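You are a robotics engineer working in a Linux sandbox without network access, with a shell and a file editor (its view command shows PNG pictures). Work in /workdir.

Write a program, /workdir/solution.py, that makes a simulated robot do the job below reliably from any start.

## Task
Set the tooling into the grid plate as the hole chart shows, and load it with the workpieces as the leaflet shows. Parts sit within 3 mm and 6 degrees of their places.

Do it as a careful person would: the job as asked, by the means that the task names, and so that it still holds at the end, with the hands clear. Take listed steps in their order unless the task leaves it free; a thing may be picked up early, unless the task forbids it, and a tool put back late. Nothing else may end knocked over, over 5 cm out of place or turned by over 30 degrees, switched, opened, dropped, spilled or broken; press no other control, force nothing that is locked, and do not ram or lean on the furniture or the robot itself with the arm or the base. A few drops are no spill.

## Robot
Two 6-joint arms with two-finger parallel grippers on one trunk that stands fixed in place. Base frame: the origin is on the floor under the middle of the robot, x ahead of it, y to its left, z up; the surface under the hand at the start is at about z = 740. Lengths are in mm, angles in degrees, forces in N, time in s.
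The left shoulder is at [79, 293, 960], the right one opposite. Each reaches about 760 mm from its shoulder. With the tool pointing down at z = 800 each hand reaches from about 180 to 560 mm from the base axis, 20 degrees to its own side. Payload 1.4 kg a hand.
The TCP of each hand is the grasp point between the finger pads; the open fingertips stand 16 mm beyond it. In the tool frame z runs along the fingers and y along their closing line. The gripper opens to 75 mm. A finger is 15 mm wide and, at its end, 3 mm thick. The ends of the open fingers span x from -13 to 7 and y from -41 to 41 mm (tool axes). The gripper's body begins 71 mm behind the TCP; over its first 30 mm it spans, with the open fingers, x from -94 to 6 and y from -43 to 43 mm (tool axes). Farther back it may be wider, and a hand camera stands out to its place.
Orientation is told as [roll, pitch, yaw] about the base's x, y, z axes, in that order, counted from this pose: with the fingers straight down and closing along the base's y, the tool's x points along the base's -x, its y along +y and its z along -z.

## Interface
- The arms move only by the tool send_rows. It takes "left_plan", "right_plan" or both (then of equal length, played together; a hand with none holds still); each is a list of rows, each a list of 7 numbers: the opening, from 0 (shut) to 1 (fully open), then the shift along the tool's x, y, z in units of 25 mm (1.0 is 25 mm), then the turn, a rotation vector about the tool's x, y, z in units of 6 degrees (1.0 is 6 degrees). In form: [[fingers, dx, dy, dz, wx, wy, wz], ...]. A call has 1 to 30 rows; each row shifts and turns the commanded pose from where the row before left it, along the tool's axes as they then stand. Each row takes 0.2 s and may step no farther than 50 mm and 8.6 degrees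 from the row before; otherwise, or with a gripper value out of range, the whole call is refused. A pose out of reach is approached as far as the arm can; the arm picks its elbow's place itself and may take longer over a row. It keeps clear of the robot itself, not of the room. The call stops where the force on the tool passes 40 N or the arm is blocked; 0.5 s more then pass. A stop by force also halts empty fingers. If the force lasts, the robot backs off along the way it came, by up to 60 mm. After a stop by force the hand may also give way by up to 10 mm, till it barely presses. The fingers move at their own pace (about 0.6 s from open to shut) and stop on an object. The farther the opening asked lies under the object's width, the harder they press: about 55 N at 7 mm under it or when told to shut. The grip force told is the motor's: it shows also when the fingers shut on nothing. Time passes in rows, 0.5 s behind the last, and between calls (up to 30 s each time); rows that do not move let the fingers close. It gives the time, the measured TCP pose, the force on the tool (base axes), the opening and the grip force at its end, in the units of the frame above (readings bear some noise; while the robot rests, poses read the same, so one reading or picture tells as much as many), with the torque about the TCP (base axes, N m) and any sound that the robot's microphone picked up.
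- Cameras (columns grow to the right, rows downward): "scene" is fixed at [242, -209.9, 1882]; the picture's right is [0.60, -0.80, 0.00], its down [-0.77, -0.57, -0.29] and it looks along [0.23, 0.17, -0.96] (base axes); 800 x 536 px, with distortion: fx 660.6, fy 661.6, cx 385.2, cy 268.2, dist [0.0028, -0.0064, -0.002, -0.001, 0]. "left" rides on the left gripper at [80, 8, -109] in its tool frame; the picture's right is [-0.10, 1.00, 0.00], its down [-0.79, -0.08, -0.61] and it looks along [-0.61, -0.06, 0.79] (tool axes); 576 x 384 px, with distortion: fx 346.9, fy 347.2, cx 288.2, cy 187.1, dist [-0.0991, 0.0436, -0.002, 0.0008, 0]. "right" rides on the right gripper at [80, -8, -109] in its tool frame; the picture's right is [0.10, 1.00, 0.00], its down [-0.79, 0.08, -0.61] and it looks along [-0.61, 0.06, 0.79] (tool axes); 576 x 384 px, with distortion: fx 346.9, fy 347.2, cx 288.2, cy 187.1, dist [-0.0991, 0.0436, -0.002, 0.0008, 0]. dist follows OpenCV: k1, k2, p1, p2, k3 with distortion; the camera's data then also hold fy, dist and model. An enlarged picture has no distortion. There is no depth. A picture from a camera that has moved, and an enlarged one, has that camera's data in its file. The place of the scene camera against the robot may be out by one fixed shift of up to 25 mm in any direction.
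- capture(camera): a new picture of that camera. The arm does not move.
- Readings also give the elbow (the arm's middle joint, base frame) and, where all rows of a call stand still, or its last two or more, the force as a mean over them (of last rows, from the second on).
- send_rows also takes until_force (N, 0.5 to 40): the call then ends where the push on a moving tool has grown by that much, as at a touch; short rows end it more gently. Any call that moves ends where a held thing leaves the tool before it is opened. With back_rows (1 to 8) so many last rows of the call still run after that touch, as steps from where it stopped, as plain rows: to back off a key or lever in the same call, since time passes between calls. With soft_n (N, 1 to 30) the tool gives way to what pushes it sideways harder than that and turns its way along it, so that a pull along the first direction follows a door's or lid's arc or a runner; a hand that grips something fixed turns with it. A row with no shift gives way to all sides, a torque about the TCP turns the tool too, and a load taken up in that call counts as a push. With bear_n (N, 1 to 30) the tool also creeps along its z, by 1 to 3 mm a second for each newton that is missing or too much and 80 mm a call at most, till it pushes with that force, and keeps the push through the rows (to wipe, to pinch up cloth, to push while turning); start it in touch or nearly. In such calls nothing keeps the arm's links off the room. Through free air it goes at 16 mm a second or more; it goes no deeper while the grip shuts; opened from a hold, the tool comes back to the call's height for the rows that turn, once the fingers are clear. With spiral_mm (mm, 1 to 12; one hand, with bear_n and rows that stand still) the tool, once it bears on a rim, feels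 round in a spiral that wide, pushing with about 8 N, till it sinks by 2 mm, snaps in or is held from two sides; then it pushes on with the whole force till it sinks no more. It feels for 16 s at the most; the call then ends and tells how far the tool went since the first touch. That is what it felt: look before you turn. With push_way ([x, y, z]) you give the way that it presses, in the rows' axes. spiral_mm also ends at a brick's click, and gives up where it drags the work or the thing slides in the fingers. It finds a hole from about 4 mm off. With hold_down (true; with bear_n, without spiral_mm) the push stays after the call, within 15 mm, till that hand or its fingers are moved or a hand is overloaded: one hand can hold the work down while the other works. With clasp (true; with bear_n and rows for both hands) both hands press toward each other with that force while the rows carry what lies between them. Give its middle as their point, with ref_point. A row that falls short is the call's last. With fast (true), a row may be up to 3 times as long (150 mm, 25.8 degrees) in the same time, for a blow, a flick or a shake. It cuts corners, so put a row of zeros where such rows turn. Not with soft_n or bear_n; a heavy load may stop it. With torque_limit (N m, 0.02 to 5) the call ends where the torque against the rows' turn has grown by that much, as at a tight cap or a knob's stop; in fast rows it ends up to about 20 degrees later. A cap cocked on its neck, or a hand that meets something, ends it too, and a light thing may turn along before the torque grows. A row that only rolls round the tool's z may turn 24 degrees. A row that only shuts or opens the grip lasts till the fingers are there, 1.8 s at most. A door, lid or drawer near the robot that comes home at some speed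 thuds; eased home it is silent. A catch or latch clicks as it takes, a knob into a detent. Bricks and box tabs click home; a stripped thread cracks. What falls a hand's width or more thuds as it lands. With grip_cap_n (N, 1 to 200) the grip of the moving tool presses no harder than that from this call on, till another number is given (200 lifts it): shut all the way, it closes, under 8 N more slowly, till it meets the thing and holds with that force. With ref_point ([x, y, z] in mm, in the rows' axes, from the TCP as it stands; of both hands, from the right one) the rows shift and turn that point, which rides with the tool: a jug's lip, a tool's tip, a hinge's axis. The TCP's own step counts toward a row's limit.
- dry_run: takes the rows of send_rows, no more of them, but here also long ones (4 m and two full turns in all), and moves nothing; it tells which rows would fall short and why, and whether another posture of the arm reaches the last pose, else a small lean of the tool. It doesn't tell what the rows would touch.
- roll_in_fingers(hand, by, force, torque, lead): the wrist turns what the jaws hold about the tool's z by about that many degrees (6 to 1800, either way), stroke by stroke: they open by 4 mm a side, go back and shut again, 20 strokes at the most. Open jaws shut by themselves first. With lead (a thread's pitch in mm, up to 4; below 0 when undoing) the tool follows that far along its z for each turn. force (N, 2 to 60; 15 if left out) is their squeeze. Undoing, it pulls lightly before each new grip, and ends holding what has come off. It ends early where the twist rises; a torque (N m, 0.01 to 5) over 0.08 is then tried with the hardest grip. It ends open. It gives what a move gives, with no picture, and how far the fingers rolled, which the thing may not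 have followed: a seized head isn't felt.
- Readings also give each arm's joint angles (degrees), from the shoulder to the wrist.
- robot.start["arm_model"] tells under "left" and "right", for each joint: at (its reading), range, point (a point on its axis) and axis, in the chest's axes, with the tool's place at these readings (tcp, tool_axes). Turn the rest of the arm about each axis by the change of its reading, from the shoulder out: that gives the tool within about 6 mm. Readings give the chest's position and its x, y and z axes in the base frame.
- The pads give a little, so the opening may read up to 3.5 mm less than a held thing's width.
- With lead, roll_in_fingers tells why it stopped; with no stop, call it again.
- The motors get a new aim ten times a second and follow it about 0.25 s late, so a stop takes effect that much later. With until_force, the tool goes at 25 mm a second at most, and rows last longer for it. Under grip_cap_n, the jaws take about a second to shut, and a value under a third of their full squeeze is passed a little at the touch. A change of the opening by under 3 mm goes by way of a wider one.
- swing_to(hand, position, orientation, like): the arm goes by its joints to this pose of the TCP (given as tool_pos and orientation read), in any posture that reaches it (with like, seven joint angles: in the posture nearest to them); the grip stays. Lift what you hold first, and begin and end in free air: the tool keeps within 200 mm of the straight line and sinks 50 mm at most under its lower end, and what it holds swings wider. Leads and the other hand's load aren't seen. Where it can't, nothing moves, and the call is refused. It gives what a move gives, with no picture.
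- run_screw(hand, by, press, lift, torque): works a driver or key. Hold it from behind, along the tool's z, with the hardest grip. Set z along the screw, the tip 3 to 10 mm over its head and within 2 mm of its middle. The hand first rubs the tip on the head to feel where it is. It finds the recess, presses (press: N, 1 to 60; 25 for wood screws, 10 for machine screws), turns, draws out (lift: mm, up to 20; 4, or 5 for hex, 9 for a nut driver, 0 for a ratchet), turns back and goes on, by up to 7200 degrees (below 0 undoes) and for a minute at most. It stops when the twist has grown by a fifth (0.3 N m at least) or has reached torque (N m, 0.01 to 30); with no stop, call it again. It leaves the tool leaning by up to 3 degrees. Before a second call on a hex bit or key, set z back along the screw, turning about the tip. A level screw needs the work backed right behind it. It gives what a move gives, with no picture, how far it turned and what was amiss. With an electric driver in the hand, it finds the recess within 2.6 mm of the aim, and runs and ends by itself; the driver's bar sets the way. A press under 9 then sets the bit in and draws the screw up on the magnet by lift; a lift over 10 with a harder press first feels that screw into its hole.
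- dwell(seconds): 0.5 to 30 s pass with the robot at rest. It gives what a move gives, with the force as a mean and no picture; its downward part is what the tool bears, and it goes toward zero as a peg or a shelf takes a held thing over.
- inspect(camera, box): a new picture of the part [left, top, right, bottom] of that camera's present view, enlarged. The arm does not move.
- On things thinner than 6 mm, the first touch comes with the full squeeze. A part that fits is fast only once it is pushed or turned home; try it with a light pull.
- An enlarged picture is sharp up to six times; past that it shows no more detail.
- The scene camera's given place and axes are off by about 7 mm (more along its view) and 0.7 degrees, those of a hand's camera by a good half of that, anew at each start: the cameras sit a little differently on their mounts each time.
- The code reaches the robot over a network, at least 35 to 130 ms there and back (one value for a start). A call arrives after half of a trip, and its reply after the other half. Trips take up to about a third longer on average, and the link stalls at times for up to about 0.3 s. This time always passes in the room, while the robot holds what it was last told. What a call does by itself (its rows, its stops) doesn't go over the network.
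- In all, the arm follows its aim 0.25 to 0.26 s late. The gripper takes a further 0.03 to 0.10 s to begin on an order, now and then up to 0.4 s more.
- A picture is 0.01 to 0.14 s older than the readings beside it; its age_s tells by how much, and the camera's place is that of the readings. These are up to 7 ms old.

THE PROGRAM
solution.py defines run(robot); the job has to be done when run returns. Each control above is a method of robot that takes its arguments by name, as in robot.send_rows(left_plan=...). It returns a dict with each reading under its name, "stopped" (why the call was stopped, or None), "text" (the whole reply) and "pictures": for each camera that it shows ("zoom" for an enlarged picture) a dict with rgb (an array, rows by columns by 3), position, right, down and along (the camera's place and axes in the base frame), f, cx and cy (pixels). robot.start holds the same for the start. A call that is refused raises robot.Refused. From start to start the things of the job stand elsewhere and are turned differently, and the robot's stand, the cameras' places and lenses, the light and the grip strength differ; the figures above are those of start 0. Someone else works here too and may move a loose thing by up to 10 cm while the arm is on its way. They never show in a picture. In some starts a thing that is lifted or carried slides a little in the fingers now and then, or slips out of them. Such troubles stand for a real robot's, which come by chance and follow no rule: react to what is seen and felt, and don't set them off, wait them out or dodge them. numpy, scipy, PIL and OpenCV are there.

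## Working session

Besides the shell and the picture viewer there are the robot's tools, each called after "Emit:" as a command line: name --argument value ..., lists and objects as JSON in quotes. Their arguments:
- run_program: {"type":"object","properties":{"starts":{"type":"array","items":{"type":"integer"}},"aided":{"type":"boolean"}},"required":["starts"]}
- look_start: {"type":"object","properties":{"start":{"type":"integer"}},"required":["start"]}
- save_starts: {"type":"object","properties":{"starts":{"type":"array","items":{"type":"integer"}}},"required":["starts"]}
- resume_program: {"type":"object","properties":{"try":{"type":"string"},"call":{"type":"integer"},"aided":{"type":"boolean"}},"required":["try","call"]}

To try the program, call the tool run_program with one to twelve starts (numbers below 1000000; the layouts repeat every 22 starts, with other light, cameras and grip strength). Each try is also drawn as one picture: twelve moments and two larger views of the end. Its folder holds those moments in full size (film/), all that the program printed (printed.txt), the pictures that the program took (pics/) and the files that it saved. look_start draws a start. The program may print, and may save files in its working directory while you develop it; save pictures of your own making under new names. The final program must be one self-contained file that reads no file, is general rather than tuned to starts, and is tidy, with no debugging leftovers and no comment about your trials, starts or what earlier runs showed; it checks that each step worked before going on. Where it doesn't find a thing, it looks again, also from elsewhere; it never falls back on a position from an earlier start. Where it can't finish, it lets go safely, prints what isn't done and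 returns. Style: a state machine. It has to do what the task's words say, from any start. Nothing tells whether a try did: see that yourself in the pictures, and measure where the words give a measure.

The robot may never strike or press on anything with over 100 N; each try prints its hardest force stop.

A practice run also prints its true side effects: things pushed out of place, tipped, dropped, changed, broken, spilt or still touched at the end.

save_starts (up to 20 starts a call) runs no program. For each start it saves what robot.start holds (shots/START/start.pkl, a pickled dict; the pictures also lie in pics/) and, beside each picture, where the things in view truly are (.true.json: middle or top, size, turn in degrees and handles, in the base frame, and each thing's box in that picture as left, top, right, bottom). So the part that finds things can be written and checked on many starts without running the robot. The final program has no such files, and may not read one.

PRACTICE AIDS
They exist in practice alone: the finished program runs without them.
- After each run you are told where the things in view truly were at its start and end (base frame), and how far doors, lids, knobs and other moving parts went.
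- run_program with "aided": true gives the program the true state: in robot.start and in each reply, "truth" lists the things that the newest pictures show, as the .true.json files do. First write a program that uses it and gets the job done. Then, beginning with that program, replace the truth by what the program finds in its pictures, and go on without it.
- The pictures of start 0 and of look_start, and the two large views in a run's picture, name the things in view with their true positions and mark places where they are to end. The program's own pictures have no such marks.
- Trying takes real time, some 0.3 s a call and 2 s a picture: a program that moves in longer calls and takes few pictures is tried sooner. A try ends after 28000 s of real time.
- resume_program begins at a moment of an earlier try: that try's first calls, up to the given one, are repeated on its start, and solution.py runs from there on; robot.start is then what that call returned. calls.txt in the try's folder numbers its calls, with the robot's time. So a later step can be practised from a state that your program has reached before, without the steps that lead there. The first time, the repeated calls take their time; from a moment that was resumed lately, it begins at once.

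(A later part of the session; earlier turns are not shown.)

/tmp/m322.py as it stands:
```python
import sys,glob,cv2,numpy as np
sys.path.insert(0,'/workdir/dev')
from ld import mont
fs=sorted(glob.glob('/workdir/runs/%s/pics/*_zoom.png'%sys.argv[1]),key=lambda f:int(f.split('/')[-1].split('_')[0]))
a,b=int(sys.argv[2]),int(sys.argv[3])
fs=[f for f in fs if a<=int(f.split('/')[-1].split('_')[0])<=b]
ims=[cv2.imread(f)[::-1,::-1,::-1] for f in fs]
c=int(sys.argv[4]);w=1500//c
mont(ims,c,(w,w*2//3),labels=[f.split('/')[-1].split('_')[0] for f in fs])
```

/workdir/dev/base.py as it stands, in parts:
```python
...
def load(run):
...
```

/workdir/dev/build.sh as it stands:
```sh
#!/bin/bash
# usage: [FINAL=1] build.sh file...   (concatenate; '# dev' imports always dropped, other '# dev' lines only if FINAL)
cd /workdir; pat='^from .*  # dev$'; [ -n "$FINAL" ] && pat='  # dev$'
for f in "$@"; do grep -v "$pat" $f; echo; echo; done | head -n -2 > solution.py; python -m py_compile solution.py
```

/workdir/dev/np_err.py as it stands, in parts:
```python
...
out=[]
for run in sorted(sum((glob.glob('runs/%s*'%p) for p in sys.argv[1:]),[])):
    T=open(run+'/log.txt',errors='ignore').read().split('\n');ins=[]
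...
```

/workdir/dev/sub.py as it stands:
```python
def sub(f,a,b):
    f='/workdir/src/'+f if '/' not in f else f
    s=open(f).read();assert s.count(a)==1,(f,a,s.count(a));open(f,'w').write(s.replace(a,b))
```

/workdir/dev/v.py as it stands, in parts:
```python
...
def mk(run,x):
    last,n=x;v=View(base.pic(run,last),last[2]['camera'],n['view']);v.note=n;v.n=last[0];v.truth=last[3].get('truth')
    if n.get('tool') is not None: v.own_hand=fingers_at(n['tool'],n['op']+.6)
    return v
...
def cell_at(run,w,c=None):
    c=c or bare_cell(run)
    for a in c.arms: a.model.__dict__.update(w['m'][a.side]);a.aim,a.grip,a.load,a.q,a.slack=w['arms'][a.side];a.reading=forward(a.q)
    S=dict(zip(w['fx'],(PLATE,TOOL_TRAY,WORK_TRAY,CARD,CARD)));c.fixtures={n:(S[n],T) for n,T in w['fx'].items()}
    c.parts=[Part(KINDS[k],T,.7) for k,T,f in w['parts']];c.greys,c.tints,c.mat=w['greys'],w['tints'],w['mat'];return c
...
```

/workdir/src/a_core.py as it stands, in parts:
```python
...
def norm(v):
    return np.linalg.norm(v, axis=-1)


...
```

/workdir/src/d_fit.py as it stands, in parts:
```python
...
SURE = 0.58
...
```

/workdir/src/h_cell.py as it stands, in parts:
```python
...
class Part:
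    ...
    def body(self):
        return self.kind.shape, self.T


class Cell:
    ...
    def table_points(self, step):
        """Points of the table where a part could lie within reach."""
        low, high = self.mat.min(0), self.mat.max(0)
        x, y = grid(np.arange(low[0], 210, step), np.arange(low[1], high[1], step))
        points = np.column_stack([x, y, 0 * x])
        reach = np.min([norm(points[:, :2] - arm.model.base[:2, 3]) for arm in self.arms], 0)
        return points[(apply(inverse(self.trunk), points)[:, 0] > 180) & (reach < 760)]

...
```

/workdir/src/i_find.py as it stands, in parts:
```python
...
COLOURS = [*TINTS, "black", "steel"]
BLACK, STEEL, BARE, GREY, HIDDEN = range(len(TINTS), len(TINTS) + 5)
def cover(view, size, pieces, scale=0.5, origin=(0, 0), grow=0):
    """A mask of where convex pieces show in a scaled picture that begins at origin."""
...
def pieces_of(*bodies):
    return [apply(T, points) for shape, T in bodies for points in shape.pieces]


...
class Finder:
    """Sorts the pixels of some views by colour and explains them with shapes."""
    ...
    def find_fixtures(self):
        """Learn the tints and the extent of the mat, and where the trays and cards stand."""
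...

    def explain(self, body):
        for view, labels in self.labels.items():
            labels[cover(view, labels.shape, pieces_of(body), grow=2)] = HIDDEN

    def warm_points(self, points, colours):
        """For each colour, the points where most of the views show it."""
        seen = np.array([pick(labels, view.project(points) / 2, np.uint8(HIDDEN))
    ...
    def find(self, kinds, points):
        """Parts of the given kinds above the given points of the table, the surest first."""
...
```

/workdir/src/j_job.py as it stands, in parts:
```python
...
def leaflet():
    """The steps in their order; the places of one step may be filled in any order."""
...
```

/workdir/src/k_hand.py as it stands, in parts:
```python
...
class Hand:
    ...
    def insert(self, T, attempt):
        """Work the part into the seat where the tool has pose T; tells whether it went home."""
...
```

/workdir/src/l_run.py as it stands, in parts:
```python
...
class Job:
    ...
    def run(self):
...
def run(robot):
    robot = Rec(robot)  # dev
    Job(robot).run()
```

```bash
cd /workdir && sed -n 160,205p runs/039_start319/calls.txt | awk '{printf "%s:%s:%s ",$1,$2,substr($4,1,3)}'; echo; ls runs/039_start319/pics/*.png | sed 's/.*\///' | sort -n | awk -F_ '$1>160&&$1<225{printf "%s ",$1}'; python /tmp/m322.py 039_start319 168 222 5; cat dev/p5.py dev/se.py; grep -n -E "^(SURVEY|SEARCH)" runs/038_start307/log.txt
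```

```text
160:235.0:sen 161:235.8:swi 162:238.7:sen 163:238.8:ins 164:241.3:sen 165:242.3:sen 166:243.4:sen 167:246.0:sen 168:246.2:ins 169:251.4:sen 170:252.3:swi 171:252.4:ins 172:256.0:sen 173:256.1:ins 174:257.2:sen 175:257.3:ins 176:259.0:sen 177:261.6:sen 178:264.3:sen 179:265.3:sen 180:266.1:swi 181:267.0:swi 182:269.6:sen 183:269.8:ins 184:271.3:sen 185:272.1:swi 186:272.3:ins 187:276.0:sen 188:276.1:ins 189:277.2:sen 190:277.3:ins 191:278.4:sen 192:278.5:ins 193:279.6:sen 194:279.7:ins 195:280.8:sen 196:280.9:ins 197:282.0:sen 198:282.1:ins 199:283.3:sen 200:284.9:sen 201:287.6:sen 202:290.3:sen 203:292.6:sen 204:293.6:sen 205:294.7:sen 
161 163 164 166 167 169 170 173 174 176 177 179 180 183 185 190 195 199 201 203 212 215 217 219 221 224 """p5.py run:call ... : plans at a logged PLAN moment, draws best makeshift pinch"""
import sys;sys.path.insert(0,'/workdir/dev')
from v import *
np.set_printoptions(precision=1,suppress=True,linewidth=200)
def at(a):
    r,n=a.split(':');run='runs/'+r.replace('_','_start')
    w=[e[2] for e in base.load(run) if e[1]=='note' and e[2].get('tag')=='world' and e[0]==int(n)][-1]
    c=cell_at(run,w);return c,c.parts[w['part']]
if __name__=='__main__':
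  ims=[]
  for a in sys.argv[1:]:
    c,p=at(a);print(a,p.kind.name,p.T[:3,3])
    for f in(source,lambda c,p:source(c,p,3.5),makeshift_source):
        t=time.time();S=f(c,p)
        if not np.isfinite(S.costs).any(): print('  none');continue
        i,g=np.unravel_index(S.costs.argmin(),S.costs.shape);T,op=S.choice(c.arms[i],g);q=c.arms[i].model.angles(T)
        print('  %.1f hold %.1f reach %.1f'%(S.costs.min(),S.kind.costs[g],S.reach_cost(c.arms[i],T[None])[0]),c.arms[i].side,q.round(),'phi %.0f w %.0f'%(np.degrees(np.arcsin(T[2,1])),op-GAPE),'%.1fs'%(time.time()-t))
    for u,w in((T[:3,1],T[:3,2]),(T[:3,0],T[:3,2]),(T[:3,1],T[:3,0]),(unit(T[:3,2]*[1,1,0]),-EZ)):
        im=np.full((200,260,3),255,np.uint8);o=apply(T,9*EZ)
        for B,col in(([p.body],(0,0,255)),(fingers_at(T,op),(255,0,0)),(list(c.fixtures.values())[:2]*int(w[2]==-1),(0,150,0))):
            for P in pieces_of(*B): cv2.polylines(im,[cv2.convexHull((np.column_stack([(P-o)@u,(P-o)@w])*2.6+[150,110]).astype(np.int32))],True,col,1,cv2.LINE_AA)
        ims.append(im)
  mont(ims,4)
"""se.py run_start:call : replay the search/survey that begins at that call"""
import sys;sys.path.insert(0,'/workdir/dev')
from v import *
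np.set_printoptions(precision=1,suppress=True,linewidth=200)
ims=[]
for a in sys.argv[1:]:
    r,n=a.split(':');n=int(n);run='runs/'+r.replace('_','_start');L=base.load(run)
    i=[k for k,e in enumerate(L) if e[1]=='note' and e[2].get('state') in('SEARCH','SURVEY') and e[0]==n][-1];w=L[i][2];c=cell_at(run,w);V=[]
    for e in L[i+1:]:
        if e[1]=='inspect':
            last=e
            if e[2]['box'][1]!=0 or e[2]['box'][3]!=200: break
        if e[1]=='note' and 'view' in e[2]: V.append(mk(run,(last,e[2])))
    pts=c.table_points(4)
    if w['state']=='SEARCH':
        p=c.parts.pop(w['part']);pts=pts[norm(pts[:,:2]-p.T[:2,3])<115+p.kind.shape.radius]
    want=collections.Counter(p.kind for s in leaflet() for p in s);miss=list((want-collections.Counter(p.kind for p in c.parts)).elements())
    F=Finder(c,V)
    if not c.tints: F.find_fixtures()
    print(a,len(V),[(p.kind.name,p.T[:3,3].round().tolist(),"%.2f"%p.support) for p in F.find(miss,pts)])
    for pt,k,s,kind,fit,res in F.trace[:6]:
        print('   ',pt,k,'%.0f'%s,fit.T[:3,3],'%.2f tilt %.0f'%(fit.support,angle_between(fit.T[:3,2],EZ)))
    for pt,k,s,kind,fit,res in sorted(F.trace,key=lambda t:-t[4].support)[:1]:
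        for e in (fit.edges*4)[:4]:
            v=e.view;ims.append(crop(v,kind.shape,fit.T,150,1.8));F.label(v);u=copy.copy(v);u.rgb=cv2.resize(LUT[F.labels[v]],None,fx=2,fy=2,interpolation=0);ims.append(crop(u,kind.shape,fit.T,150,1.8,False))
mont(ims,8)
6:SURVEY call 52 t=106 cpu=8 mem=118 
240:SEARCH call 355 t=540 cpu=74 mem=351 mandrel at J6
278:SURVEY call 416 t=631 cpu=93 mem=351 mandrel at F5
535:SEARCH call 754 t=1133 cpu=135 mem=384 blue knob at F2-J2
557:SEARCH call 804 t=1206 cpu=140 mem=384 blue knob at F2-J2
559:SURVEY call 833 t=1243 cpu=143 mem=384 blue knob at F2-J2
```

View /tmp/m.png

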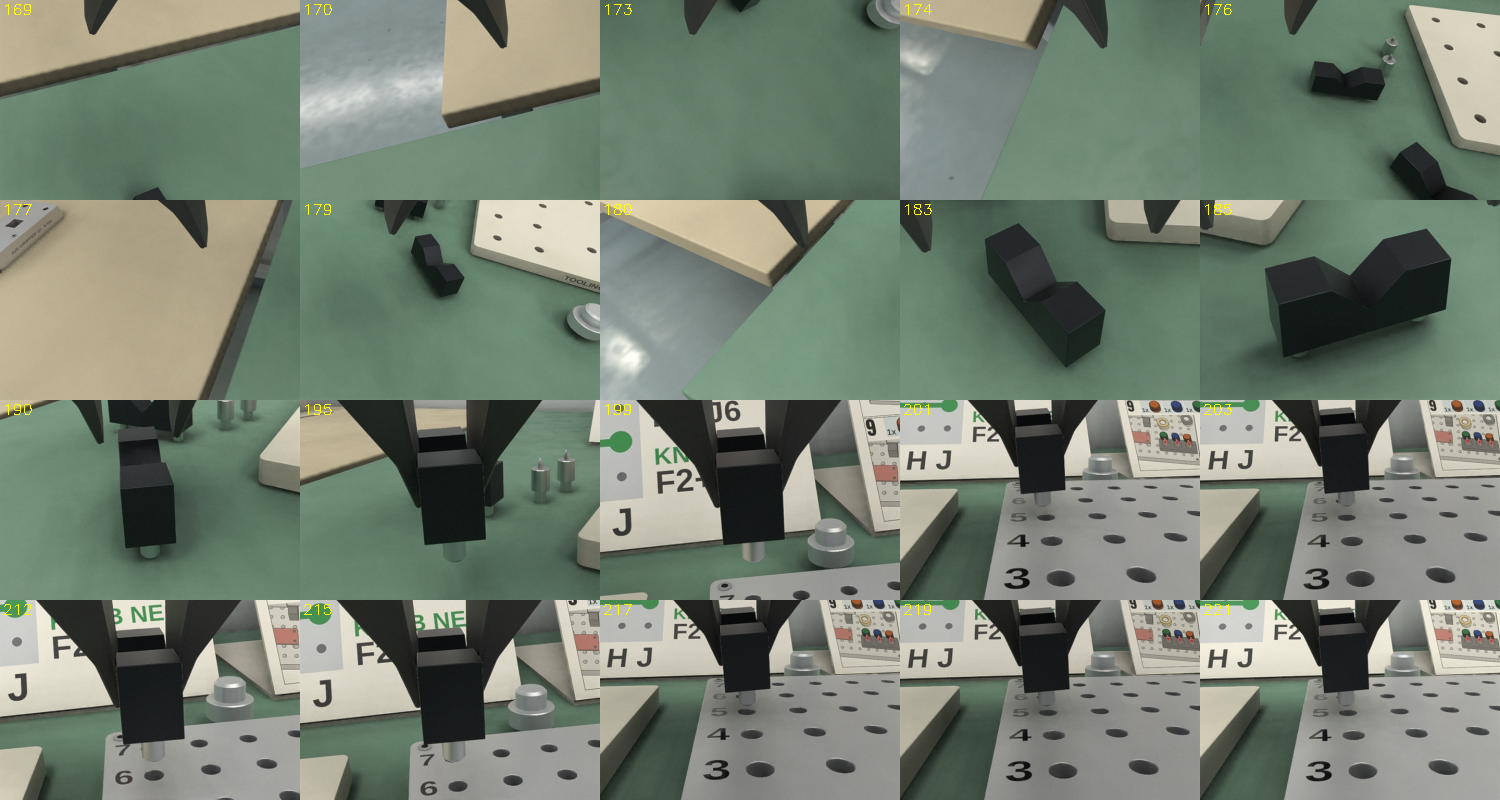

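```bash
cd /workdir && cat > dev/se2.py <<'E'
"""se2.py run_start:call ... : in a logged survey, forget each placed part in turn and search for it"""
import sys;sys.path.insert(0,'/workdir/dev')
from v import *
np.set_printoptions(precision=1,suppress=True,linewidth=200)
for a in sys.argv[1:]:
    r,n=a.split(':');n=int(n);run='runs/'+r.replace('_','_start');L=base.load(run)
    i=[k for k,e in enumerate(L) if e[1]=='note' and e[2].get('state') in('SEARCH','SURVEY') and e[0]==n][-1];w=L[i][2];c=cell_at(run,w);V=[]
    for e in L[i+1:]:
        if e[1]=='inspect':
            last=e
            if e[2]['box'][1]!=0 or e[2]['box'][3]!=200: break
        if e[1]=='note' and 'view' in e[2]: V.append(mk(run,(last,e[2])))
    allp=list(c.parts);pts0=c.table_points(4)
    for k in w['filled'][9:]:
        if k is None: continue
        p=allp[k];c.parts=[x for x in allp if x is not p]
        pts=pts0[norm(pts0[:,:2])<170];t=time.time()
        F=Finder(c,V);res=F.find([p.kind],pts)
        print(a,len(V),p.kind.name,[((x.T-p.T)[:3,3].round().tolist(),"%.2f"%x.support) for x in res],len(F.trace),'%.0fs'%(time.time()-t),flush=True)
E
grep -l -E "^(SEARCH|SURVEY).*knob at" runs/03[0-9]_*/log.txt | while read f; do echo $f $(grep -E "^(SEARCH|SURVEY).*knob at" $f | cut -d' ' -f1,3,7); done; time python dev/se2.py 038_307:833
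```

```text
runs/030_start256/log.txt SEARCH 658 blue
runs/030_start257/log.txt SEARCH 612 blue
runs/032_start336/log.txt SEARCH 695 blue
runs/033_start280/log.txt SEARCH 774 orange
runs/037_start297/log.txt SEARCH 576 green SEARCH 705 orange
runs/037_start302/log.txt SEARCH 608 green
runs/038_start307/log.txt SEARCH 754 blue SEARCH 804 blue SURVEY 833 blue
runs/038_start310/log.txt SEARCH 683 orange
038_307:833 66 shaft [([1.0, 0.0, -2.0], '0.70')] 1 3s
038_307:833 66 nameplate [([0.0, 2.0, -1.0], '0.73')] 1 3s
038_307:833 66 black ring [] 1 4s
038_307:833 66 brass ring [] 0 2s
038_307:833 66 green knob [] 0 2s
real	0m15.244s
user	0m15.191s
sys	0m0.208s
```

```bash
cd /workdir && cp -r src bak/src039 && cd dev && python - <<'E'
from sub import sub
sub('i_find.py','''    def explain(self, body):
        for view, labels in self.labels.items():
            labels[cover(view, labels.shape, pieces_of(body), grow=2)] = HIDDEN
''','''    def explain(self, body):
        """Strike a body's pixels out; those of another colour may belong to a part that lies on it."""
        for view, labels in self.labels.items():
            own = (labels == COLOURS.index(body[0].colour)) | (labels > BLACK)
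            labels[own & cover(view, labels.shape, pieces_of(body), grow=2)] = HIDDEN
''')
E
cd .. && dev/build.sh src/*.py dev/rec.py; head -30 dev/v.py; time python dev/se2.py 038_307:833 033_280:774 037_297:705 038_310:683 032_336:695
```

```text
"""v.py run tag kindsubstr [from] [count] : montage of the views behind notes"""
import sys;sys.path.insert(0,'/workdir/dev')
from ld import *
from l_run import *
import glob,time
REC.say=lambda *a:None
def events(run):
    L=base.load(run);V=[];last=None;world=None
    for e in L:
        if e[1]=='inspect': last=e
        if e[1]=='note':
            n=e[2]
            if 'view' in n: V.append((last,n))
            elif n.get('tag')=='world': world=n
            elif n.get('tag') in('measured','held','shown','sight'): yield e[0],n,V[len(V)-n.get('views',1):],world
def mk(run,x):
    last,n=x;v=View(base.pic(run,last),last[2]['camera'],n['view']);v.note=n;v.n=last[0];v.truth=last[3].get('truth')
    if n.get('tool') is not None: v.own_hand=fingers_at(n['tool'],n['op']+.6)
    return v
def crop(v,shape,T,size=300,pad=1.25,draw=True):
    c=v.project(T[:3,3]);r=shape.radius*pad*v.f/v.depth(T[:3,3]);s=size/2/r
    w=copy.copy(v);w.rgb=cv2.warpAffine(v.rgb,np.array([[s,0,size/2-s*c[0]],[0,s,size/2-s*c[1]]]),(size,size),flags=cv2.INTER_CUBIC);w.f=v.f*s;w.middle=(v.middle-c)*s+size/2
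    return overlay(w,[(shape,T)] if draw else [])
def cell_at(run,w,c=None):
    c=c or bare_cell(run)
    for a in c.arms: a.model.__dict__.update(w['m'][a.side]);a.aim,a.grip,a.load,a.q,a.slack=w['arms'][a.side];a.reading=forward(a.q)
    S=dict(zip(w['fx'],(PLATE,TOOL_TRAY,WORK_TRAY,CARD,CARD)));c.fixtures={n:(S[n],T) for n,T in w['fx'].items()}
    c.parts=[Part(KINDS[k],T,.7) for k,T,f in w['parts']];c.greys,c.tints,c.mat=w['greys'],w['tints'],w['mat'];return c
def bare_cell(run):
    class Rb: start=dict(pickle.load(open(run+'/log.pkl','rb'))[3]);Refused=KeyError
038_307:833 66 shaft [([1.0, 0.0, -2.0], '0.70')] 1 3s
038_307:833 66 nameplate [([-1.0, -0.0, 0.0], '0.80')] 1 3s
038_307:833 66 black ring [([2.0, -0.0, -2.0], '0.80')] 1 2s
038_307:833 66 brass ring [([2.0, -1.0, -2.0], '0.83')] 1 3s
038_307:833 66 green knob [([-0.0, 0.0, 1.0], '0.73')] 1 3s
033_280:774 14 shaft [([3.0, -2.0, -1.0], '0.72'), ([-135.0, -116.0, -12.0], '0.30')] 2 3s
033_280:774 14 nameplate [([-0.0, 1.0, -0.0], '0.83')] 1 1s
033_280:774 14 black ring [([3.0, -0.0, -4.0], '0.81')] 1 1s
033_280:774 14 brass ring [([1.0, -1.0, -2.0], '0.81')] 1 1s
033_280:774 14 green knob [([-1.0, -1.0, 1.0], '0.72')] 1 1s
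033_280:774 14 blue knob [([-2.0, -1.0, 1.0], '0.72')] 1 1s
037_297:705 14 shaft [([1.0, 0.0, 1.0], '0.66')] 1 1s
037_297:705 14 nameplate [([0.0, -1.0, 0.0], '0.81')] 1 1s
037_297:705 14 black ring [([4.0, 1.0, -3.0], '0.79')] 1 1s
037_297:705 14 brass ring [([3.0, -0.0, -2.0], '0.80')] 1 1s
037_297:705 14 green knob [([-2.0, -1.0, 3.0], '0.66')] 1 1s
037_297:705 14 blue knob [([-2.0, -2.0, 3.0], '0.71')] 1 1s
038_310:683 20 shaft [([1.0, 1.0, -2.0], '0.66')] 1 1s
038_310:683 20 nameplate [([1.0, -0.0, -0.0], '0.82')] 1 1s
038_310:683 20 black ring [([3.0, -0.0, -3.0], '0.78')] 1 1s
038_310:683 20 brass ring [([3.0, 0.0, -3.0], '0.82')] 1 1s
038_310:683 20 green knob [([-1.0, -0.0, 2.0], '0.73')] 1 1s
038_310:683 20 blue knob [([-1.0, -0.0, 0.0], '0.71')] 1 1s
032_336:695 16 shaft [] 0 1s
032_336:695 16 nameplate [] 0 1s
032_336:695 16 black ring [([-125.0, -55.0, -10.0], '0.43')] 2 5s
032_336:695 16 brass ring [] 0 1s
032_336:695 16 green knob [] 0 1s
real	0m43.998s
user	0m42.939s
sys	0m0.237s
```

```bash
cd /workdir && nproc && free -g | head -2 && cat > dev/se3.py <<'E'
"""se3.py run_prefix ... : replay all surveys/searches with the old and the new explain"""
import os;os.environ['OMP_NUM_THREADS']=os.environ['OPENBLAS_NUM_THREADS']='1'
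import sys;sys.path.insert(0,'/workdir/dev')
from v import *
cv2.setNumThreads(0)
class Old(Finder):
    def explain(self, body):
        for view, labels in self.labels.items():
            labels[cover(view, labels.shape, pieces_of(body), grow=2)] = HIDDEN
def one(run):
  L=base.load(run);out=[]
  for i,e0 in enumerate(L):
    if not(e0[1]=='note' and e0[2].get('state') in('SEARCH','SURVEY')): continue
    w=e0[2];V=[]
    for e in L[i+1:]:
        if e[1]=='inspect':
            last=e
            if e[2]['box'][1]!=0 or e[2]['box'][3]!=200: break
        if e[1]=='note' and 'view' in e[2]: V.append(mk(run,(last,e[2])))
    s='%s %s %d'%(run[5:],w['state'],e0[0])
    for cls in(Old,Finder):
        c=cell_at(run,w);pts=c.table_points(4);t=time.time()
        if w['state']=='SEARCH':
            p=c.parts.pop(w['part']);pts=pts[norm(pts[:,:2]-p.T[:2,3])<115+p.kind.shape.radius]
        want=collections.Counter(p.kind for s_ in leaflet() for p in s_);miss=list((want-collections.Counter(p.kind for p in c.parts)).elements())
        F=cls(c,V)
        if not c.tints: F.find_fixtures()
        R=F.find(miss,pts)
        s+=' | %d/%d sure, weak %s, %d tested %.0fs'%(sum(p.support>SURE for p in R),len(miss),['%s %.2f'%(p.kind.name[:7],p.support) for p in R if p.support<=SURE],len(F.trace),time.time()-t)
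    out.append(s.replace("'",""))
  return out
if __name__=='__main__':
    import multiprocessing as mp
    runs=[r for a in sys.argv[1:] for r in sorted(glob.glob('runs/%s*'%a))]
    with mp.Pool(min(os.cpu_count(),4)) as P:
        for o in P.imap(one,runs): print('\n'.join(o),flush=True)
E
time timeout 560 python dev/se3.py 038
```

```text
2
               total        used        free      shared  buff/cache   available
Mem:               3           0           2           0           0           3
038_start304 SURVEY 52 | 16/16 sure, weak [stud 0.31], 17 tested 21s | 16/16 sure, weak [stud 0.31], 17 tested 20s
038_start305 SURVEY 54 | 16/16 sure, weak [], 18 tested 23s | 16/16 sure, weak [], 18 tested 21s
038_start305 SEARCH 438 | 1/1 sure, weak [], 1 tested 2s | 1/1 sure, weak [], 1 tested 2s
038_start306 SURVEY 52 | 16/16 sure, weak [], 16 tested 20s | 16/16 sure, weak [], 16 tested 19s
038_start306 SEARCH 508 | 1/1 sure, weak [], 1 tested 2s | 1/1 sure, weak [], 1 tested 2s
038_start307 SURVEY 52 | 15/16 sure, weak [stud 0.47], 16 tested 21s | 15/16 sure, weak [stud 0.47], 16 tested 23s
038_start307 SEARCH 355 | 0/1 sure, weak [mandrel 0.43, mandrel 0.34], 2 tested 9s | 0/1 sure, weak [mandrel 0.43, mandrel 0.34], 2 tested 10s
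038_start307 SURVEY 416 | 1/1 sure, weak [], 1 tested 4s | 1/1 sure, weak [], 1 tested 4s
038_start307 SEARCH 754 | 1/1 sure, weak [], 1 tested 1s | 1/1 sure, weak [], 1 tested 1s
038_start307 SEARCH 804 | 0/1 sure, weak [], 0 tested 4s | 0/1 sure, weak [], 0 tested 4s
038_start307 SURVEY 833 | 1/1 sure, weak [], 1 tested 4s | 1/1 sure, weak [], 1 tested 4s
038_start308 SURVEY 52 | 16/16 sure, weak [], 16 tested 21s | 16/16 sure, weak [], 16 tested 21s
038_start309 SURVEY 52 | 16/16 sure, weak [], 16 tested 25s | 16/16 sure, weak [], 16 tested 23s
038_start310 SURVEY 57 | 16/16 sure, weak [], 16 tested 20s | 16/16 sure, weak [], 16 tested 20s
038_start310 SEARCH 683 | 1/1 sure, weak [], 1 tested 1s | 1/1 sure, weak [], 1 tested 1s
038_start311 SURVEY 55 | 16/16 sure, weak [], 16 tested 18s | 16/16 sure, weak [], 16 tested 19s
038_start311 SEARCH 614 | 1/1 sure, weak [], 1 tested 1s | 1/1 sure, weak [], 1 tested 1s
038_start312 SURVEY 53 | 16/16 sure, weak [], 16 tested 19s | 16/16 sure, weak [], 16 tested 18s
038_start312 SEARCH 203 | 1/1 sure, weak [], 1 tested 2s | 1/1 sure, weak [], 1 tested 2s
real	3m54.657s
user	6m41.192s
sys	0m3.395s
```

```bash
cd /workdir && FINAL=1 dev/build.sh src/*.py && python dev/lint.py; md5sum solution.py; cp solution.py bak/final040.py; cp -r src bak/src040; diff bak/final039.py solution.py
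```

```text
never used [('__init__', 218), ('choose', 2218), ('examine', 2249), ('search', 2264), ('plan', 2271), ('carry', 2303), ('put', 2315), ('verify', 2332), ('recover', 2340), ('final_check', 2361), ('finish', 2375), ('_', 480)]
default only cheapest_legs most
default only outline most
default only best_views most
long [] dev ['leads to RECOVER and SEARCH, and FINAL_CHECK looks at the whole plate once more.', '                           "VERIFY RECOVER FINAL_CHECK FINISH DONE")', '    A move that is stopped or refused, or a search without any candidate, leads to RECOVER.', '                state = State.RECOVER if self.stops < 60 else State.FINISH if self.stops < 64 else State.DONE', '            return State.RECOVER', '            return State.RECOVER'] 2388
["# An arm's frame lies on its first axis at shoulder height.  Its six angles are", '# zero with the upper arm upright, the forearm ahead and the fingers down.', '    # Expected size of each error: base pose, joint zeros, sag, camera mount.', '# Where on the pads (tool frame) a part may be pinched, and in what steps (degrees) the hand is turned about that.', "# How far ahead of the arms' axes a hand camera has to stay to pass the robot's platform.", "# A tint is (log red/green, log blue/green), counted from the plate's grey.", "# By a kind's last word: its weight (N), how deep it sinks into its seat, how far it", "# leans to catch the seat's rim and how far from the seat it first touches down.", '# A known body, how far off it may appear, the support that shows it, and what to enlarge with which margin.']
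2138ddd4568c484c45e908434a89edc2  solution.py
1557a1558
>         """Strike a body's pixels out; those of another colour may belong to a part that lies on it."""
1559c1560,1561
<             labels[cover(view, labels.shape, pieces_of(body), grow=2)] = HIDDEN
---
>             own = (labels == COLOURS.index(body[0].colour)) | (labels > BLACK)
>             labels[own & cover(view, labels.shape, pieces_of(body), grow=2)] = HIDDEN
```

Emit:
run_program --starts '[323,324,325,326,327,328,329,330,331]'

```text
start 323: the program ran to its end; ended at 3568 s after 2528 calls; force stops 0; side effects: none; picture: runs/040_start323/film.png
truly, at the start (base frame, mm): vee block middle [368.0, 220.0, 758.0], turned -4.0 degrees; vee block middle [561.0, 374.0, 758.0], turned -68.0 degrees; stepped shaft middle [713.0, -363.0, 752.0], turned -74.0 degrees; support stud middle [709.0, -48.0, 756.0], turned -49.0 degrees; support stud middle [482.0, 383.0, 756.0], turned -60.0 degrees; support stud middle [305.0, 70.0, 756.0], turned -35.0 degrees; support stud middle [421.0, 138.0, 756.0], turned -80.0 degrees; blank nameplate middle [580.0, -388.0, 761.0], turned -89.0 degrees; ring mandrel middle [467.0, -122.0, 757.0], turned -38.0 degrees; brass bearing ring middle [412.0, -362.0, 747.0], turned -116.0 degrees; ring mandrel middle [636.0, 378.0, 757.0], turned 106.0 degrees; black bearing ring middle [482.0, -466.0, 755.0], turned -59.0 degrees; knob nest middle [445.0, 78.0, 755.0], turned -171.0 degrees; green knob middle [463.0, -261.0, 750.0], turned 75.0 degrees; blue knob middle [589.0, -252.0, 762.0], turned -143.0 degrees; orange knob middle [561.0, -512.0, 750.0], turned 59.0 degrees
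truly, at the end (base frame, mm): vee block middle [630.0, 20.0, 770.0], turned -90.0 degrees; vee block middle [630.0, -55.0, 770.0], turned 90.0 degrees; stepped shaft middle [630.0, -19.0, 785.0], turned 90.0 degrees; support stud middle [709.0, -48.0, 756.0], turned -49.0 degrees; support stud middle [555.0, 20.0, 768.0], turned -100.0 degrees; support stud middle [305.0, 70.0, 756.0], turned -35.0 degrees; support stud middle [421.0, 138.0, 756.0], turned -80.0 degrees; blank nameplate middle [580.0, -388.0, 761.0], turned -89.0 degrees; ring mandrel middle [467.0, -122.0, 757.0], turned -38.0 degrees; brass bearing ring middle [412.0, -362.0, 747.0], turned -116.0 degrees; ring mandrel middle [630.0, -180.0, 769.0], turned 54.0 degrees; black bearing ring middle [629.0, -180.0, 781.0], turned 84.0 degrees; knob nest middle [530.0, -143.0, 764.0], turned -90.0 degrees; green knob middle [530.0, -108.0, 779.0], turned -149.0 degrees; blue knob middle [531.0, -143.0, 779.0], turned -115.0 degrees; orange knob middle [531.0, -178.0, 779.0], turned 98.0 degrees
Not done: stud at D3, stud at A2, stud at D2, mandrel at F5, nameplate at A2-D3, brass ring at F5

start 324: the program ran to its end; ended at 1215 s after 772 calls; force stops 0; side effects: none; picture: runs/040_start324/film.png
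truly, at the start (base frame, mm): vee block middle [283.0, 387.0, 758.0], turned 114.0 degrees; vee block middle [294.0, 244.0, 758.0], turned 119.0 degrees; stepped shaft middle [504.0, -401.0, 752.0], turned 22.0 degrees; support stud middle [392.0, 276.0, 756.0], turned 173.0 degrees; support stud middle [699.0, 365.0, 756.0], turned -127.0 degrees; support stud middle [657.0, 319.0, 756.0], turned 178.0 degrees; support stud middle [673.0, 198.0, 756.0], turned 93.0 degrees; blank nameplate middle [560.0, -226.0, 761.0], turned -85.0 degrees; ring mandrel middle [583.0, 488.0, 757.0], turned 89.0 degrees; brass bearing ring middle [489.0, -70.0, 756.0], turned 40.0 degrees; ring mandrel middle [369.0, 202.0, 757.0], turned -169.0 degrees; black bearing ring middle [383.0, -74.0, 747.0], turned 116.0 degrees; knob nest middle [478.0, 558.0, 752.0], turned 162.0 degrees; green knob middle [377.0, 97.0, 750.0], turned 52.0 degrees; blue knob middle [456.0, -146.0, 762.0], turned -21.0 degrees; orange knob middle [679.0, -213.0, 752.0], turned -86.0 degrees
truly, at the end (base frame, mm): vee block middle [580.0, 95.0, 770.0], turned 90.0 degrees; vee block middle [580.0, 170.0, 770.0], turned 90.0 degrees; stepped shaft middle [580.0, 131.0, 785.0], turned 90.0 degrees; support stud middle [505.0, 170.0, 768.0], turned -101.0 degrees; support stud middle [480.0, 95.0, 768.0], turned -170.0 degrees; support stud middle [505.0, 95.0, 768.0], turned 146.0 degrees; support stud middle [480.0, 170.0, 768.0], turned 81.0 degrees; blank nameplate middle [493.0, 132.0, 779.0], turned -91.0 degrees; ring mandrel middle [555.0, 45.0, 769.0], turned 46.0 degrees; brass bearing ring middle [555.0, 44.0, 781.0], turned -33.0 degrees; ring mandrel middle [580.0, -30.0, 769.0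], turned 159.0 degrees; black bearing ring middle [579.0, -31.0, 781.0], turned 112.0 degrees; knob nest middle [480.0, 8.0, 764.0], turned 90.0 degrees; green knob middle [479.0, 43.0, 779.0], turned 153.0 degrees; blue knob middle [479.0, 8.0, 779.0], turned -55.0 degrees; orange knob middle [479.0, -27.0, 779.0], turned 18.0 degrees
All parts are in place.

start 325: the program ran to its end; ended at 1481 s after 922 calls; force stops 0; side effects: none; picture: runs/040_start325/film.png
truly, at the start (base frame, mm): vee block middle [487.0, 61.0, 755.0], turned 95.0 degrees; vee block middle [700.0, 389.0, 758.0], turned 93.0 degrees; stepped shaft middle [748.0, -263.0, 752.0], turned -81.0 degrees; support stud middle [531.0, 392.0, 756.0], turned 163.0 degrees; support stud middle [620.0, 57.0, 756.0], turned -34.0 degrees; support stud middle [341.0, 320.0, 756.0], turned -132.0 degrees; support stud middle [357.0, 359.0, 756.0], turned -168.0 degrees; blank nameplate middle [599.0, -399.0, 761.0], turned -83.0 degrees; ring mandrel middle [668.0, 341.0, 757.0], turned 3.0 degrees; brass bearing ring middle [461.0, -244.0, 747.0], turned 143.0 degrees; ring mandrel middle [711.0, 176.0, 757.0], turned 179.0 degrees; black bearing ring middle [491.0, -399.0, 756.0], turned 62.0 degrees; knob nest middle [418.0, 269.0, 752.0], turned -117.0 degrees; green knob middle [422.0, -128.0, 750.0], turned -124.0 degrees; blue knob middle [447.0, -319.0, 750.0], turned -80.0 degrees; orange knob middle [554.0, -411.0, 762.0], turned 98.0 degrees
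truly, at the end (base frame, mm): vee block middle [630.0, 20.0, 770.0], turned 90.0 degrees; vee block middle [630.0, -55.0, 770.0], turned -90.0 degrees; stepped shaft middle [630.0, -19.0, 785.0], turned -90.0 degrees; support stud middle [555.0, -55.0, 768.0], turned 103.0 degrees; support stud middle [530.0, -55.0, 768.0], turned 2.0 degrees; support stud middle [530.0, 20.0, 768.0], turned -167.0 degrees; support stud middle [555.0, 20.0, 768.0], turned 150.0 degrees; blank nameplate middle [542.0, -19.0, 779.0], turned 90.0 degrees; ring mandrel middle [605.0, -105.0, 769.0], turned 2.0 degrees; brass bearing ring middle [605.0, -105.0, 781.0], turned 147.0 degrees; ring mandrel middle [630.0, -180.0, 769.0], turned 138.0 degrees; black bearing ring middle [630.0, -180.0, 781.0], turned 124.0 degrees; knob nest middle [530.0, -143.0, 764.0], turned -90.0 degrees; green knob middle [529.0, -107.0, 779.0], turned -117.0 degrees; blue knob middle [529.0, -143.0, 779.0], turned -38.0 degrees; orange knob middle [530.0, -178.0, 779.0], turned 109.0 degrees
All parts are in place.

start 326: the program ran to its end; ended at 1127 s after 657 calls; force stops 0; side effects: none; picture: runs/040_start326/film.png
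truly, at the start (base frame, mm): vee block middle [389.0, 291.0, 758.0], turned -69.0 degrees; vee block middle [578.0, 328.0, 765.0], turned -90.0 degrees; stepped shaft middle [684.0, -195.0, 752.0], turned 96.0 degrees; support stud middle [656.0, 406.0, 756.0], turned 167.0 degrees; support stud middle [661.0, 442.0, 756.0], turned -172.0 degrees; support stud middle [542.0, 491.0, 756.0], turned 164.0 degrees; support stud middle [386.0, 8.0, 756.0], turned 18.0 degrees; blank nameplate middle [529.0, -282.0, 761.0], turned -88.0 degrees; ring mandrel middle [392.0, 440.0, 757.0], turned 83.0 degrees; brass bearing ring middle [422.0, -380.0, 747.0], turned 162.0 degrees; ring mandrel middle [515.0, 429.0, 757.0], turned 77.0 degrees; black bearing ring middle [614.0, -321.0, 759.0], turned -103.0 degrees; knob nest middle [482.0, 244.0, 759.0], turned -90.0 degrees; green knob middle [423.0, -118.0, 754.0], turned 12.0 degrees; blue knob middle [644.0, -383.0, 750.0], turned 92.0 degrees; orange knob middle [378.0, -288.0, 750.0], turned -135.0 degrees
truly, at the end (base frame, mm): vee block middle [580.0, 120.0, 770.0], turned -90.0 degrees; vee block middle [580.0, 45.0, 770.0], turned -90.0 degrees; stepped shaft middle [580.0, 82.0, 785.0], turned 90.0 degrees; support stud middle [480.0, 120.0, 768.0], turned 124.0 degrees; support stud middle [480.0, 45.0, 768.0], turned 123.0 degrees; support stud middle [505.0, 45.0, 768.0], turned 101.0 degrees; support stud middle [505.0, 120.0, 768.0], turned 79.0 degrees; blank nameplate middle [492.0, 81.0, 779.0], turned -90.0 degrees; ring mandrel middle [580.0, -80.0, 769.0], turned 33.0 degrees; brass bearing ring middle [554.0, -6.0, 781.0], turned -175.0 degrees; ring mandrel middle [555.0, -5.0, 769.0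], turned -11.0 degrees; black bearing ring middle [580.0, -81.0, 781.0], turned -66.0 degrees; knob nest middle [480.0, -43.0, 764.0], turned -90.0 degrees; green knob middle [479.0, -7.0, 779.0], turned -175.0 degrees; blue knob middle [480.0, -42.0, 779.0], turned 122.0 degrees; orange knob middle [479.0, -78.0, 779.0], turned -7.0 degrees
All parts are in place.

start 327: the program ran to its end; ended at 1188 s after 798 calls; force stops 0; side effects: none; picture: runs/040_start327/film.png
truly, at the start (base frame, mm): vee block middle [334.0, 459.0, 758.0], turned 89.0 degrees; vee block middle [325.0, 349.0, 758.0], turned -49.0 degrees; stepped shaft middle [622.0, -154.0, 764.0], turned -129.0 degrees; support stud middle [543.0, 434.0, 756.0], turned 27.0 degrees; support stud middle [380.0, 24.0, 756.0], turned 23.0 degrees; support stud middle [377.0, 276.0, 756.0], turned 16.0 degrees; support stud middle [656.0, 363.0, 756.0], turned -77.0 degrees; blank nameplate middle [530.0, -292.0, 761.0], turned -90.0 degrees; ring mandrel middle [477.0, 163.0, 755.0], turned -10.0 degrees; brass bearing ring middle [359.0, -211.0, 747.0], turned 40.0 degrees; ring mandrel middle [459.0, 450.0, 757.0], turned 2.0 degrees; black bearing ring middle [407.0, -379.0, 747.0], turned 55.0 degrees; knob nest middle [275.0, 206.0, 752.0], turned 169.0 degrees; green knob middle [431.0, -120.0, 750.0], turned -16.0 degrees; blue knob middle [509.0, -155.0, 762.0], turned -121.0 degrees; orange knob middle [596.0, -396.0, 750.0], turned -168.0 degrees
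truly, at the end (base frame, mm): vee block middle [580.0, 120.0, 770.0], turned 90.0 degrees; vee block middle [580.0, 45.0, 770.0], turned -90.0 degrees; stepped shaft middle [580.0, 81.0, 785.0], turned -90.0 degrees; support stud middle [505.0, 45.0, 768.0], turned -42.0 degrees; support stud middle [480.0, 120.0, 768.0], turned 83.0 degrees; support stud middle [505.0, 120.0, 768.0], turned 99.0 degrees; support stud middle [480.0, 45.0, 768.0], turned -101.0 degrees; blank nameplate middle [493.0, 83.0, 779.0], turned -91.0 degrees; ring mandrel middle [580.0, -80.0, 769.0], turned 47.0 degrees; brass bearing ring middle [555.0, -6.0, 781.0], turned 54.0 degrees; ring mandrel middle [555.0, -5.0, 769.0], turned -56.0 degrees; black bearing ring middle [579.0, -80.0, 781.0], turned 70.0 degrees; knob nest middle [480.0, -43.0, 764.0], turned -90.0 degrees; green knob middle [479.0, -8.0, 779.0], turned -12.0 degrees; blue knob middle [479.0, -42.0, 779.0], turned -132.0 degrees; orange knob middle [479.0, -78.0, 779.0], turned -136.0 degrees
All parts are in place.

start 328: the program ran to its end; ended at 1074 s after 678 calls; force stops 0; side effects: none; picture: runs/040_start328/film.png
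truly, at the start (base frame, mm): vee block middle [333.0, 222.0, 758.0], turned -122.0 degrees; vee block middle [563.0, 639.0, 758.0], turned -102.0 degrees; stepped shaft middle [661.0, 52.0, 752.0], turned 92.0 degrees; support stud middle [650.0, 295.0, 756.0], turned -105.0 degrees; support stud middle [396.0, 411.0, 746.0], turned 88.0 degrees; support stud middle [353.0, 332.0, 756.0], turned -152.0 degrees; support stud middle [281.0, 420.0, 756.0], turned -32.0 degrees; blank nameplate middle [510.0, -161.0, 761.0], turned -87.0 degrees; ring mandrel middle [358.0, 552.0, 757.0], turned -180.0 degrees; brass bearing ring middle [561.0, -253.0, 747.0], turned -165.0 degrees; ring mandrel middle [482.0, 593.0, 757.0], turned 53.0 degrees; black bearing ring middle [405.0, 86.0, 747.0], turned 5.0 degrees; knob nest middle [482.0, 394.0, 759.0], turned -90.0 degrees; green knob middle [554.0, -67.0, 762.0], turned -28.0 degrees; blue knob middle [490.0, 9.0, 750.0], turned -32.0 degrees; orange knob middle [496.0, -272.0, 750.0], turned 163.0 degrees
truly, at the end (base frame, mm): vee block middle [580.0, 270.0, 770.0], turned -91.0 degrees; vee block middle [580.0, 195.0, 770.0], turned -90.0 degrees; stepped shaft middle [580.0, 232.0, 785.0], turned 90.0 degrees; support stud middle [480.0, 270.0, 768.0], turned -123.0 degrees; support stud middle [480.0, 195.0, 768.0], turned 55.0 degrees; support stud middle [505.0, 270.0, 768.0], turned -103.0 degrees; support stud middle [505.0, 195.0, 768.0], turned -10.0 degrees; blank nameplate middle [492.0, 233.0, 779.0], turned -91.0 degrees; ring mandrel middle [555.0, 145.0, 769.0], turned 118.0 degrees; brass bearing ring middle [556.0, 146.0, 781.0], turned 168.0 degrees; ring mandrel middle [580.0, 70.0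, 769.0], turned -11.0 degrees; black bearing ring middle [580.0, 70.0, 781.0], turned -28.0 degrees; knob nest middle [480.0, 108.0, 764.0], turned 90.0 degrees; green knob middle [480.0, 143.0, 779.0], turned -8.0 degrees; blue knob middle [480.0, 108.0, 779.0], turned 18.0 degrees; orange knob middle [481.0, 73.0, 779.0], turned -155.0 degrees
All parts are in place.

start 329: the program ran to its end; ended at 1134 s after 720 calls; force stops 0; side effects: none; picture: runs/040_start329/film.png
truly, at the start (base frame, mm): vee block middle [360.0, 268.0, 758.0], turned -52.0 degrees; vee block middle [286.0, 530.0, 758.0], turned -8.0 degrees; stepped shaft middle [353.0, 122.0, 752.0], turned 75.0 degrees; support stud middle [573.0, 624.0, 756.0], turned -77.0 degrees; support stud middle [412.0, 377.0, 746.0], turned 100.0 degrees; support stud middle [482.0, 609.0, 756.0], turned -27.0 degrees; support stud middle [667.0, 229.0, 756.0], turned 86.0 degrees; blank nameplate middle [504.0, -139.0, 761.0], turned -90.0 degrees; ring mandrel middle [615.0, 601.0, 757.0], turned 92.0 degrees; brass bearing ring middle [435.0, 22.0, 756.0], turned -11.0 degrees; ring mandrel middle [261.0, 296.0, 757.0], turned 88.0 degrees; black bearing ring middle [620.0, -159.0, 753.0], turned -65.0 degrees; knob nest middle [361.0, 513.0, 752.0], turned 101.0 degrees; green knob middle [498.0, -257.0, 750.0], turned -169.0 degrees; blue knob middle [653.0, 124.0, 750.0], turned -75.0 degrees; orange knob middle [494.0, 32.0, 750.0], turned 12.0 degrees
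truly, at the end (base frame, mm): vee block middle [580.0, 195.0, 770.0], turned -91.0 degrees; vee block middle [580.0, 270.0, 770.0], turned -91.0 degrees; stepped shaft middle [580.0, 233.0, 785.0], turned -90.0 degrees; support stud middle [505.0, 195.0, 768.0], turned -118.0 degrees; support stud middle [480.0, 195.0, 768.0], turned -44.0 degrees; support stud middle [505.0, 270.0, 768.0], turned -66.0 degrees; support stud middle [480.0, 270.0, 768.0], turned 85.0 degrees; blank nameplate middle [492.0, 232.0, 779.0], turned -90.0 degrees; ring mandrel middle [580.0, 70.0, 769.0], turned 35.0 degrees; brass bearing ring middle [555.0, 145.0, 781.0], turned -44.0 degrees; ring mandrel middle [555.0, 145.0, 769.0], turned -48.0 degrees; black bearing ring middle [581.0, 71.0, 781.0], turned -20.0 degrees; knob nest middle [480.0, 108.0, 764.0], turned -90.0 degrees; green knob middle [480.0, 142.0, 779.0], turned -122.0 degrees; blue knob middle [480.0, 107.0, 779.0], turned -84.0 degrees; orange knob middle [480.0, 73.0, 779.0], turned -27.0 degrees
All parts are in place.

start 330: the program ran to its end; ended at 1206 s after 745 calls; force stops 0; side effects: none; picture: runs/040_start330/film.png
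truly, at the start (base frame, mm): vee block middle [453.0, 326.0, 758.0], turned 84.0 degrees; vee block middle [660.0, 42.0, 758.0], turned 180.0 degrees; stepped shaft middle [639.0, -526.0, 752.0], turned -106.0 degrees; support stud middle [246.0, 147.0, 756.0], turned 112.0 degrees; support stud middle [307.0, 80.0, 756.0], turned 170.0 degrees; support stud middle [518.0, 286.0, 746.0], turned 179.0 degrees; support stud middle [293.0, 210.0, 756.0], turned 112.0 degrees; blank nameplate middle [522.0, -437.0, 761.0], turned -90.0 degrees; ring mandrel middle [550.0, 10.0, 757.0], turned -127.0 degrees; brass bearing ring middle [378.0, -422.0, 747.0], turned 98.0 degrees; ring mandrel middle [645.0, -51.0, 757.0], turned 75.0 degrees; black bearing ring middle [551.0, -545.0, 747.0], turned 180.0 degrees; knob nest middle [395.0, 11.0, 752.0], turned 6.0 degrees; green knob middle [469.0, -429.0, 762.0], turned -118.0 degrees; blue knob middle [392.0, -291.0, 752.0], turned -87.0 degrees; orange knob middle [399.0, -65.0, 750.0], turned -79.0 degrees
truly, at the end (base frame, mm): vee block middle [580.0, -30.0, 770.0], turned 89.0 degrees; vee block middle [580.0, -105.0, 770.0], turned 90.0 degrees; stepped shaft middle [580.0, -69.0, 785.0], turned 90.0 degrees; support stud middle [505.0, -105.0, 768.0], turned 44.0 degrees; support stud middle [505.0, -30.0, 768.0], turned 144.0 degrees; support stud middle [480.0, -30.0, 768.0], turned 78.0 degrees; blank nameplate middle [491.0, -69.0, 779.0], turned 90.0 degrees; ring mandrel middle [580.0, -230.0, 769.0], turned -154.0 degrees; brass bearing ring middle [554.0, -156.0, 781.0], turned 112.0 degrees; ring mandrel middle [555.0, -155.0, 769.0], turned 47.0 degrees; black bearing ring middle [580.0,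 -231.0, 781.0], turned -158.0 degrees; knob nest middle [480.0, -193.0, 764.0], turned 90.0 degrees; green knob middle [479.0, -158.0, 779.0], turned -55.0 degrees; blue knob middle [479.0, -193.0, 779.0], turned -168.0 degrees; orange knob middle [479.0, -228.0, 779.0], turned -34.0 degrees
All parts are in place.

start 331: the program ran to its end; ended at 1170 s after 726 calls; force stops 0; side effects: none; picture: runs/040_start331/film.png
truly, at the start (base frame, mm): vee block middle [649.0, 290.0, 758.0], turned 29.0 degrees; vee block middle [339.0, 238.0, 758.0], turned 58.0 degrees; stepped shaft middle [319.0, -324.0, 752.0], turned 124.0 degrees; support stud middle [359.0, -50.0, 756.0], turned 11.0 degrees; support stud middle [668.0, 149.0, 746.0], turned 89.0 degrees; support stud middle [494.0, 306.0, 756.0], turned 60.0 degrees; support stud middle [654.0, 6.0, 756.0], turned 157.0 degrees; blank nameplate middle [530.0, -442.0, 761.0], turned -90.0 degrees; ring mandrel middle [650.0, -40.0, 757.0], turned -29.0 degrees; brass bearing ring middle [412.0, -539.0, 747.0], turned 175.0 degrees; ring mandrel middle [351.0, -208.0, 757.0], turned -102.0 degrees; black bearing ring middle [636.0, -536.0, 747.0], turned -35.0 degrees; knob nest middle [391.0, 140.0, 755.0], turned 28.0 degrees; green knob middle [606.0, -330.0, 762.0], turned 114.0 degrees; blue knob middle [481.0, -267.0, 750.0], turned 29.0 degrees; orange knob middle [357.0, -124.0, 750.0], turned -59.0 degrees
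truly, at the end (base frame, mm): vee block middle [580.0, -105.0, 770.0], turned 90.0 degrees; vee block middle [580.0, -30.0, 770.0], turned 90.0 degrees; stepped shaft middle [580.0, -69.0, 785.0], turned -90.0 degrees; support stud middle [505.0, -30.0, 768.0], turned 18.0 degrees; support stud middle [480.0, -105.0, 768.0], turned 57.0 degrees; support stud middle [505.0, -105.0, 768.0], turned 7.0 degrees; support stud middle [480.0, -30.0, 768.0], turned 150.0 degrees; blank nameplate middle [491.0, -69.0, 779.0], turned 90.0 degrees; ring mandrel middle [555.0, -155.0, 769.0], turned -47.0 degrees; brass bearing ring middle [554.0, -155.0, 781.0], turned -156.0 degrees; ring mandrel middle [580.0, -230.0, 769.0], turned -4.0 degrees; black bearing ring middle [580.0, -230.0, 781.0], turned -6.0 degrees; knob nest middle [480.0, -193.0, 764.0], turned 90.0 degrees; green knob middle [480.0, -158.0, 779.0], turned 135.0 degrees; blue knob middle [479.0, -193.0, 779.0], turned 178.0 degrees; orange knob middle [479.0, -228.0, 779.0], turned -39.0 degrees
All parts are in place.
```

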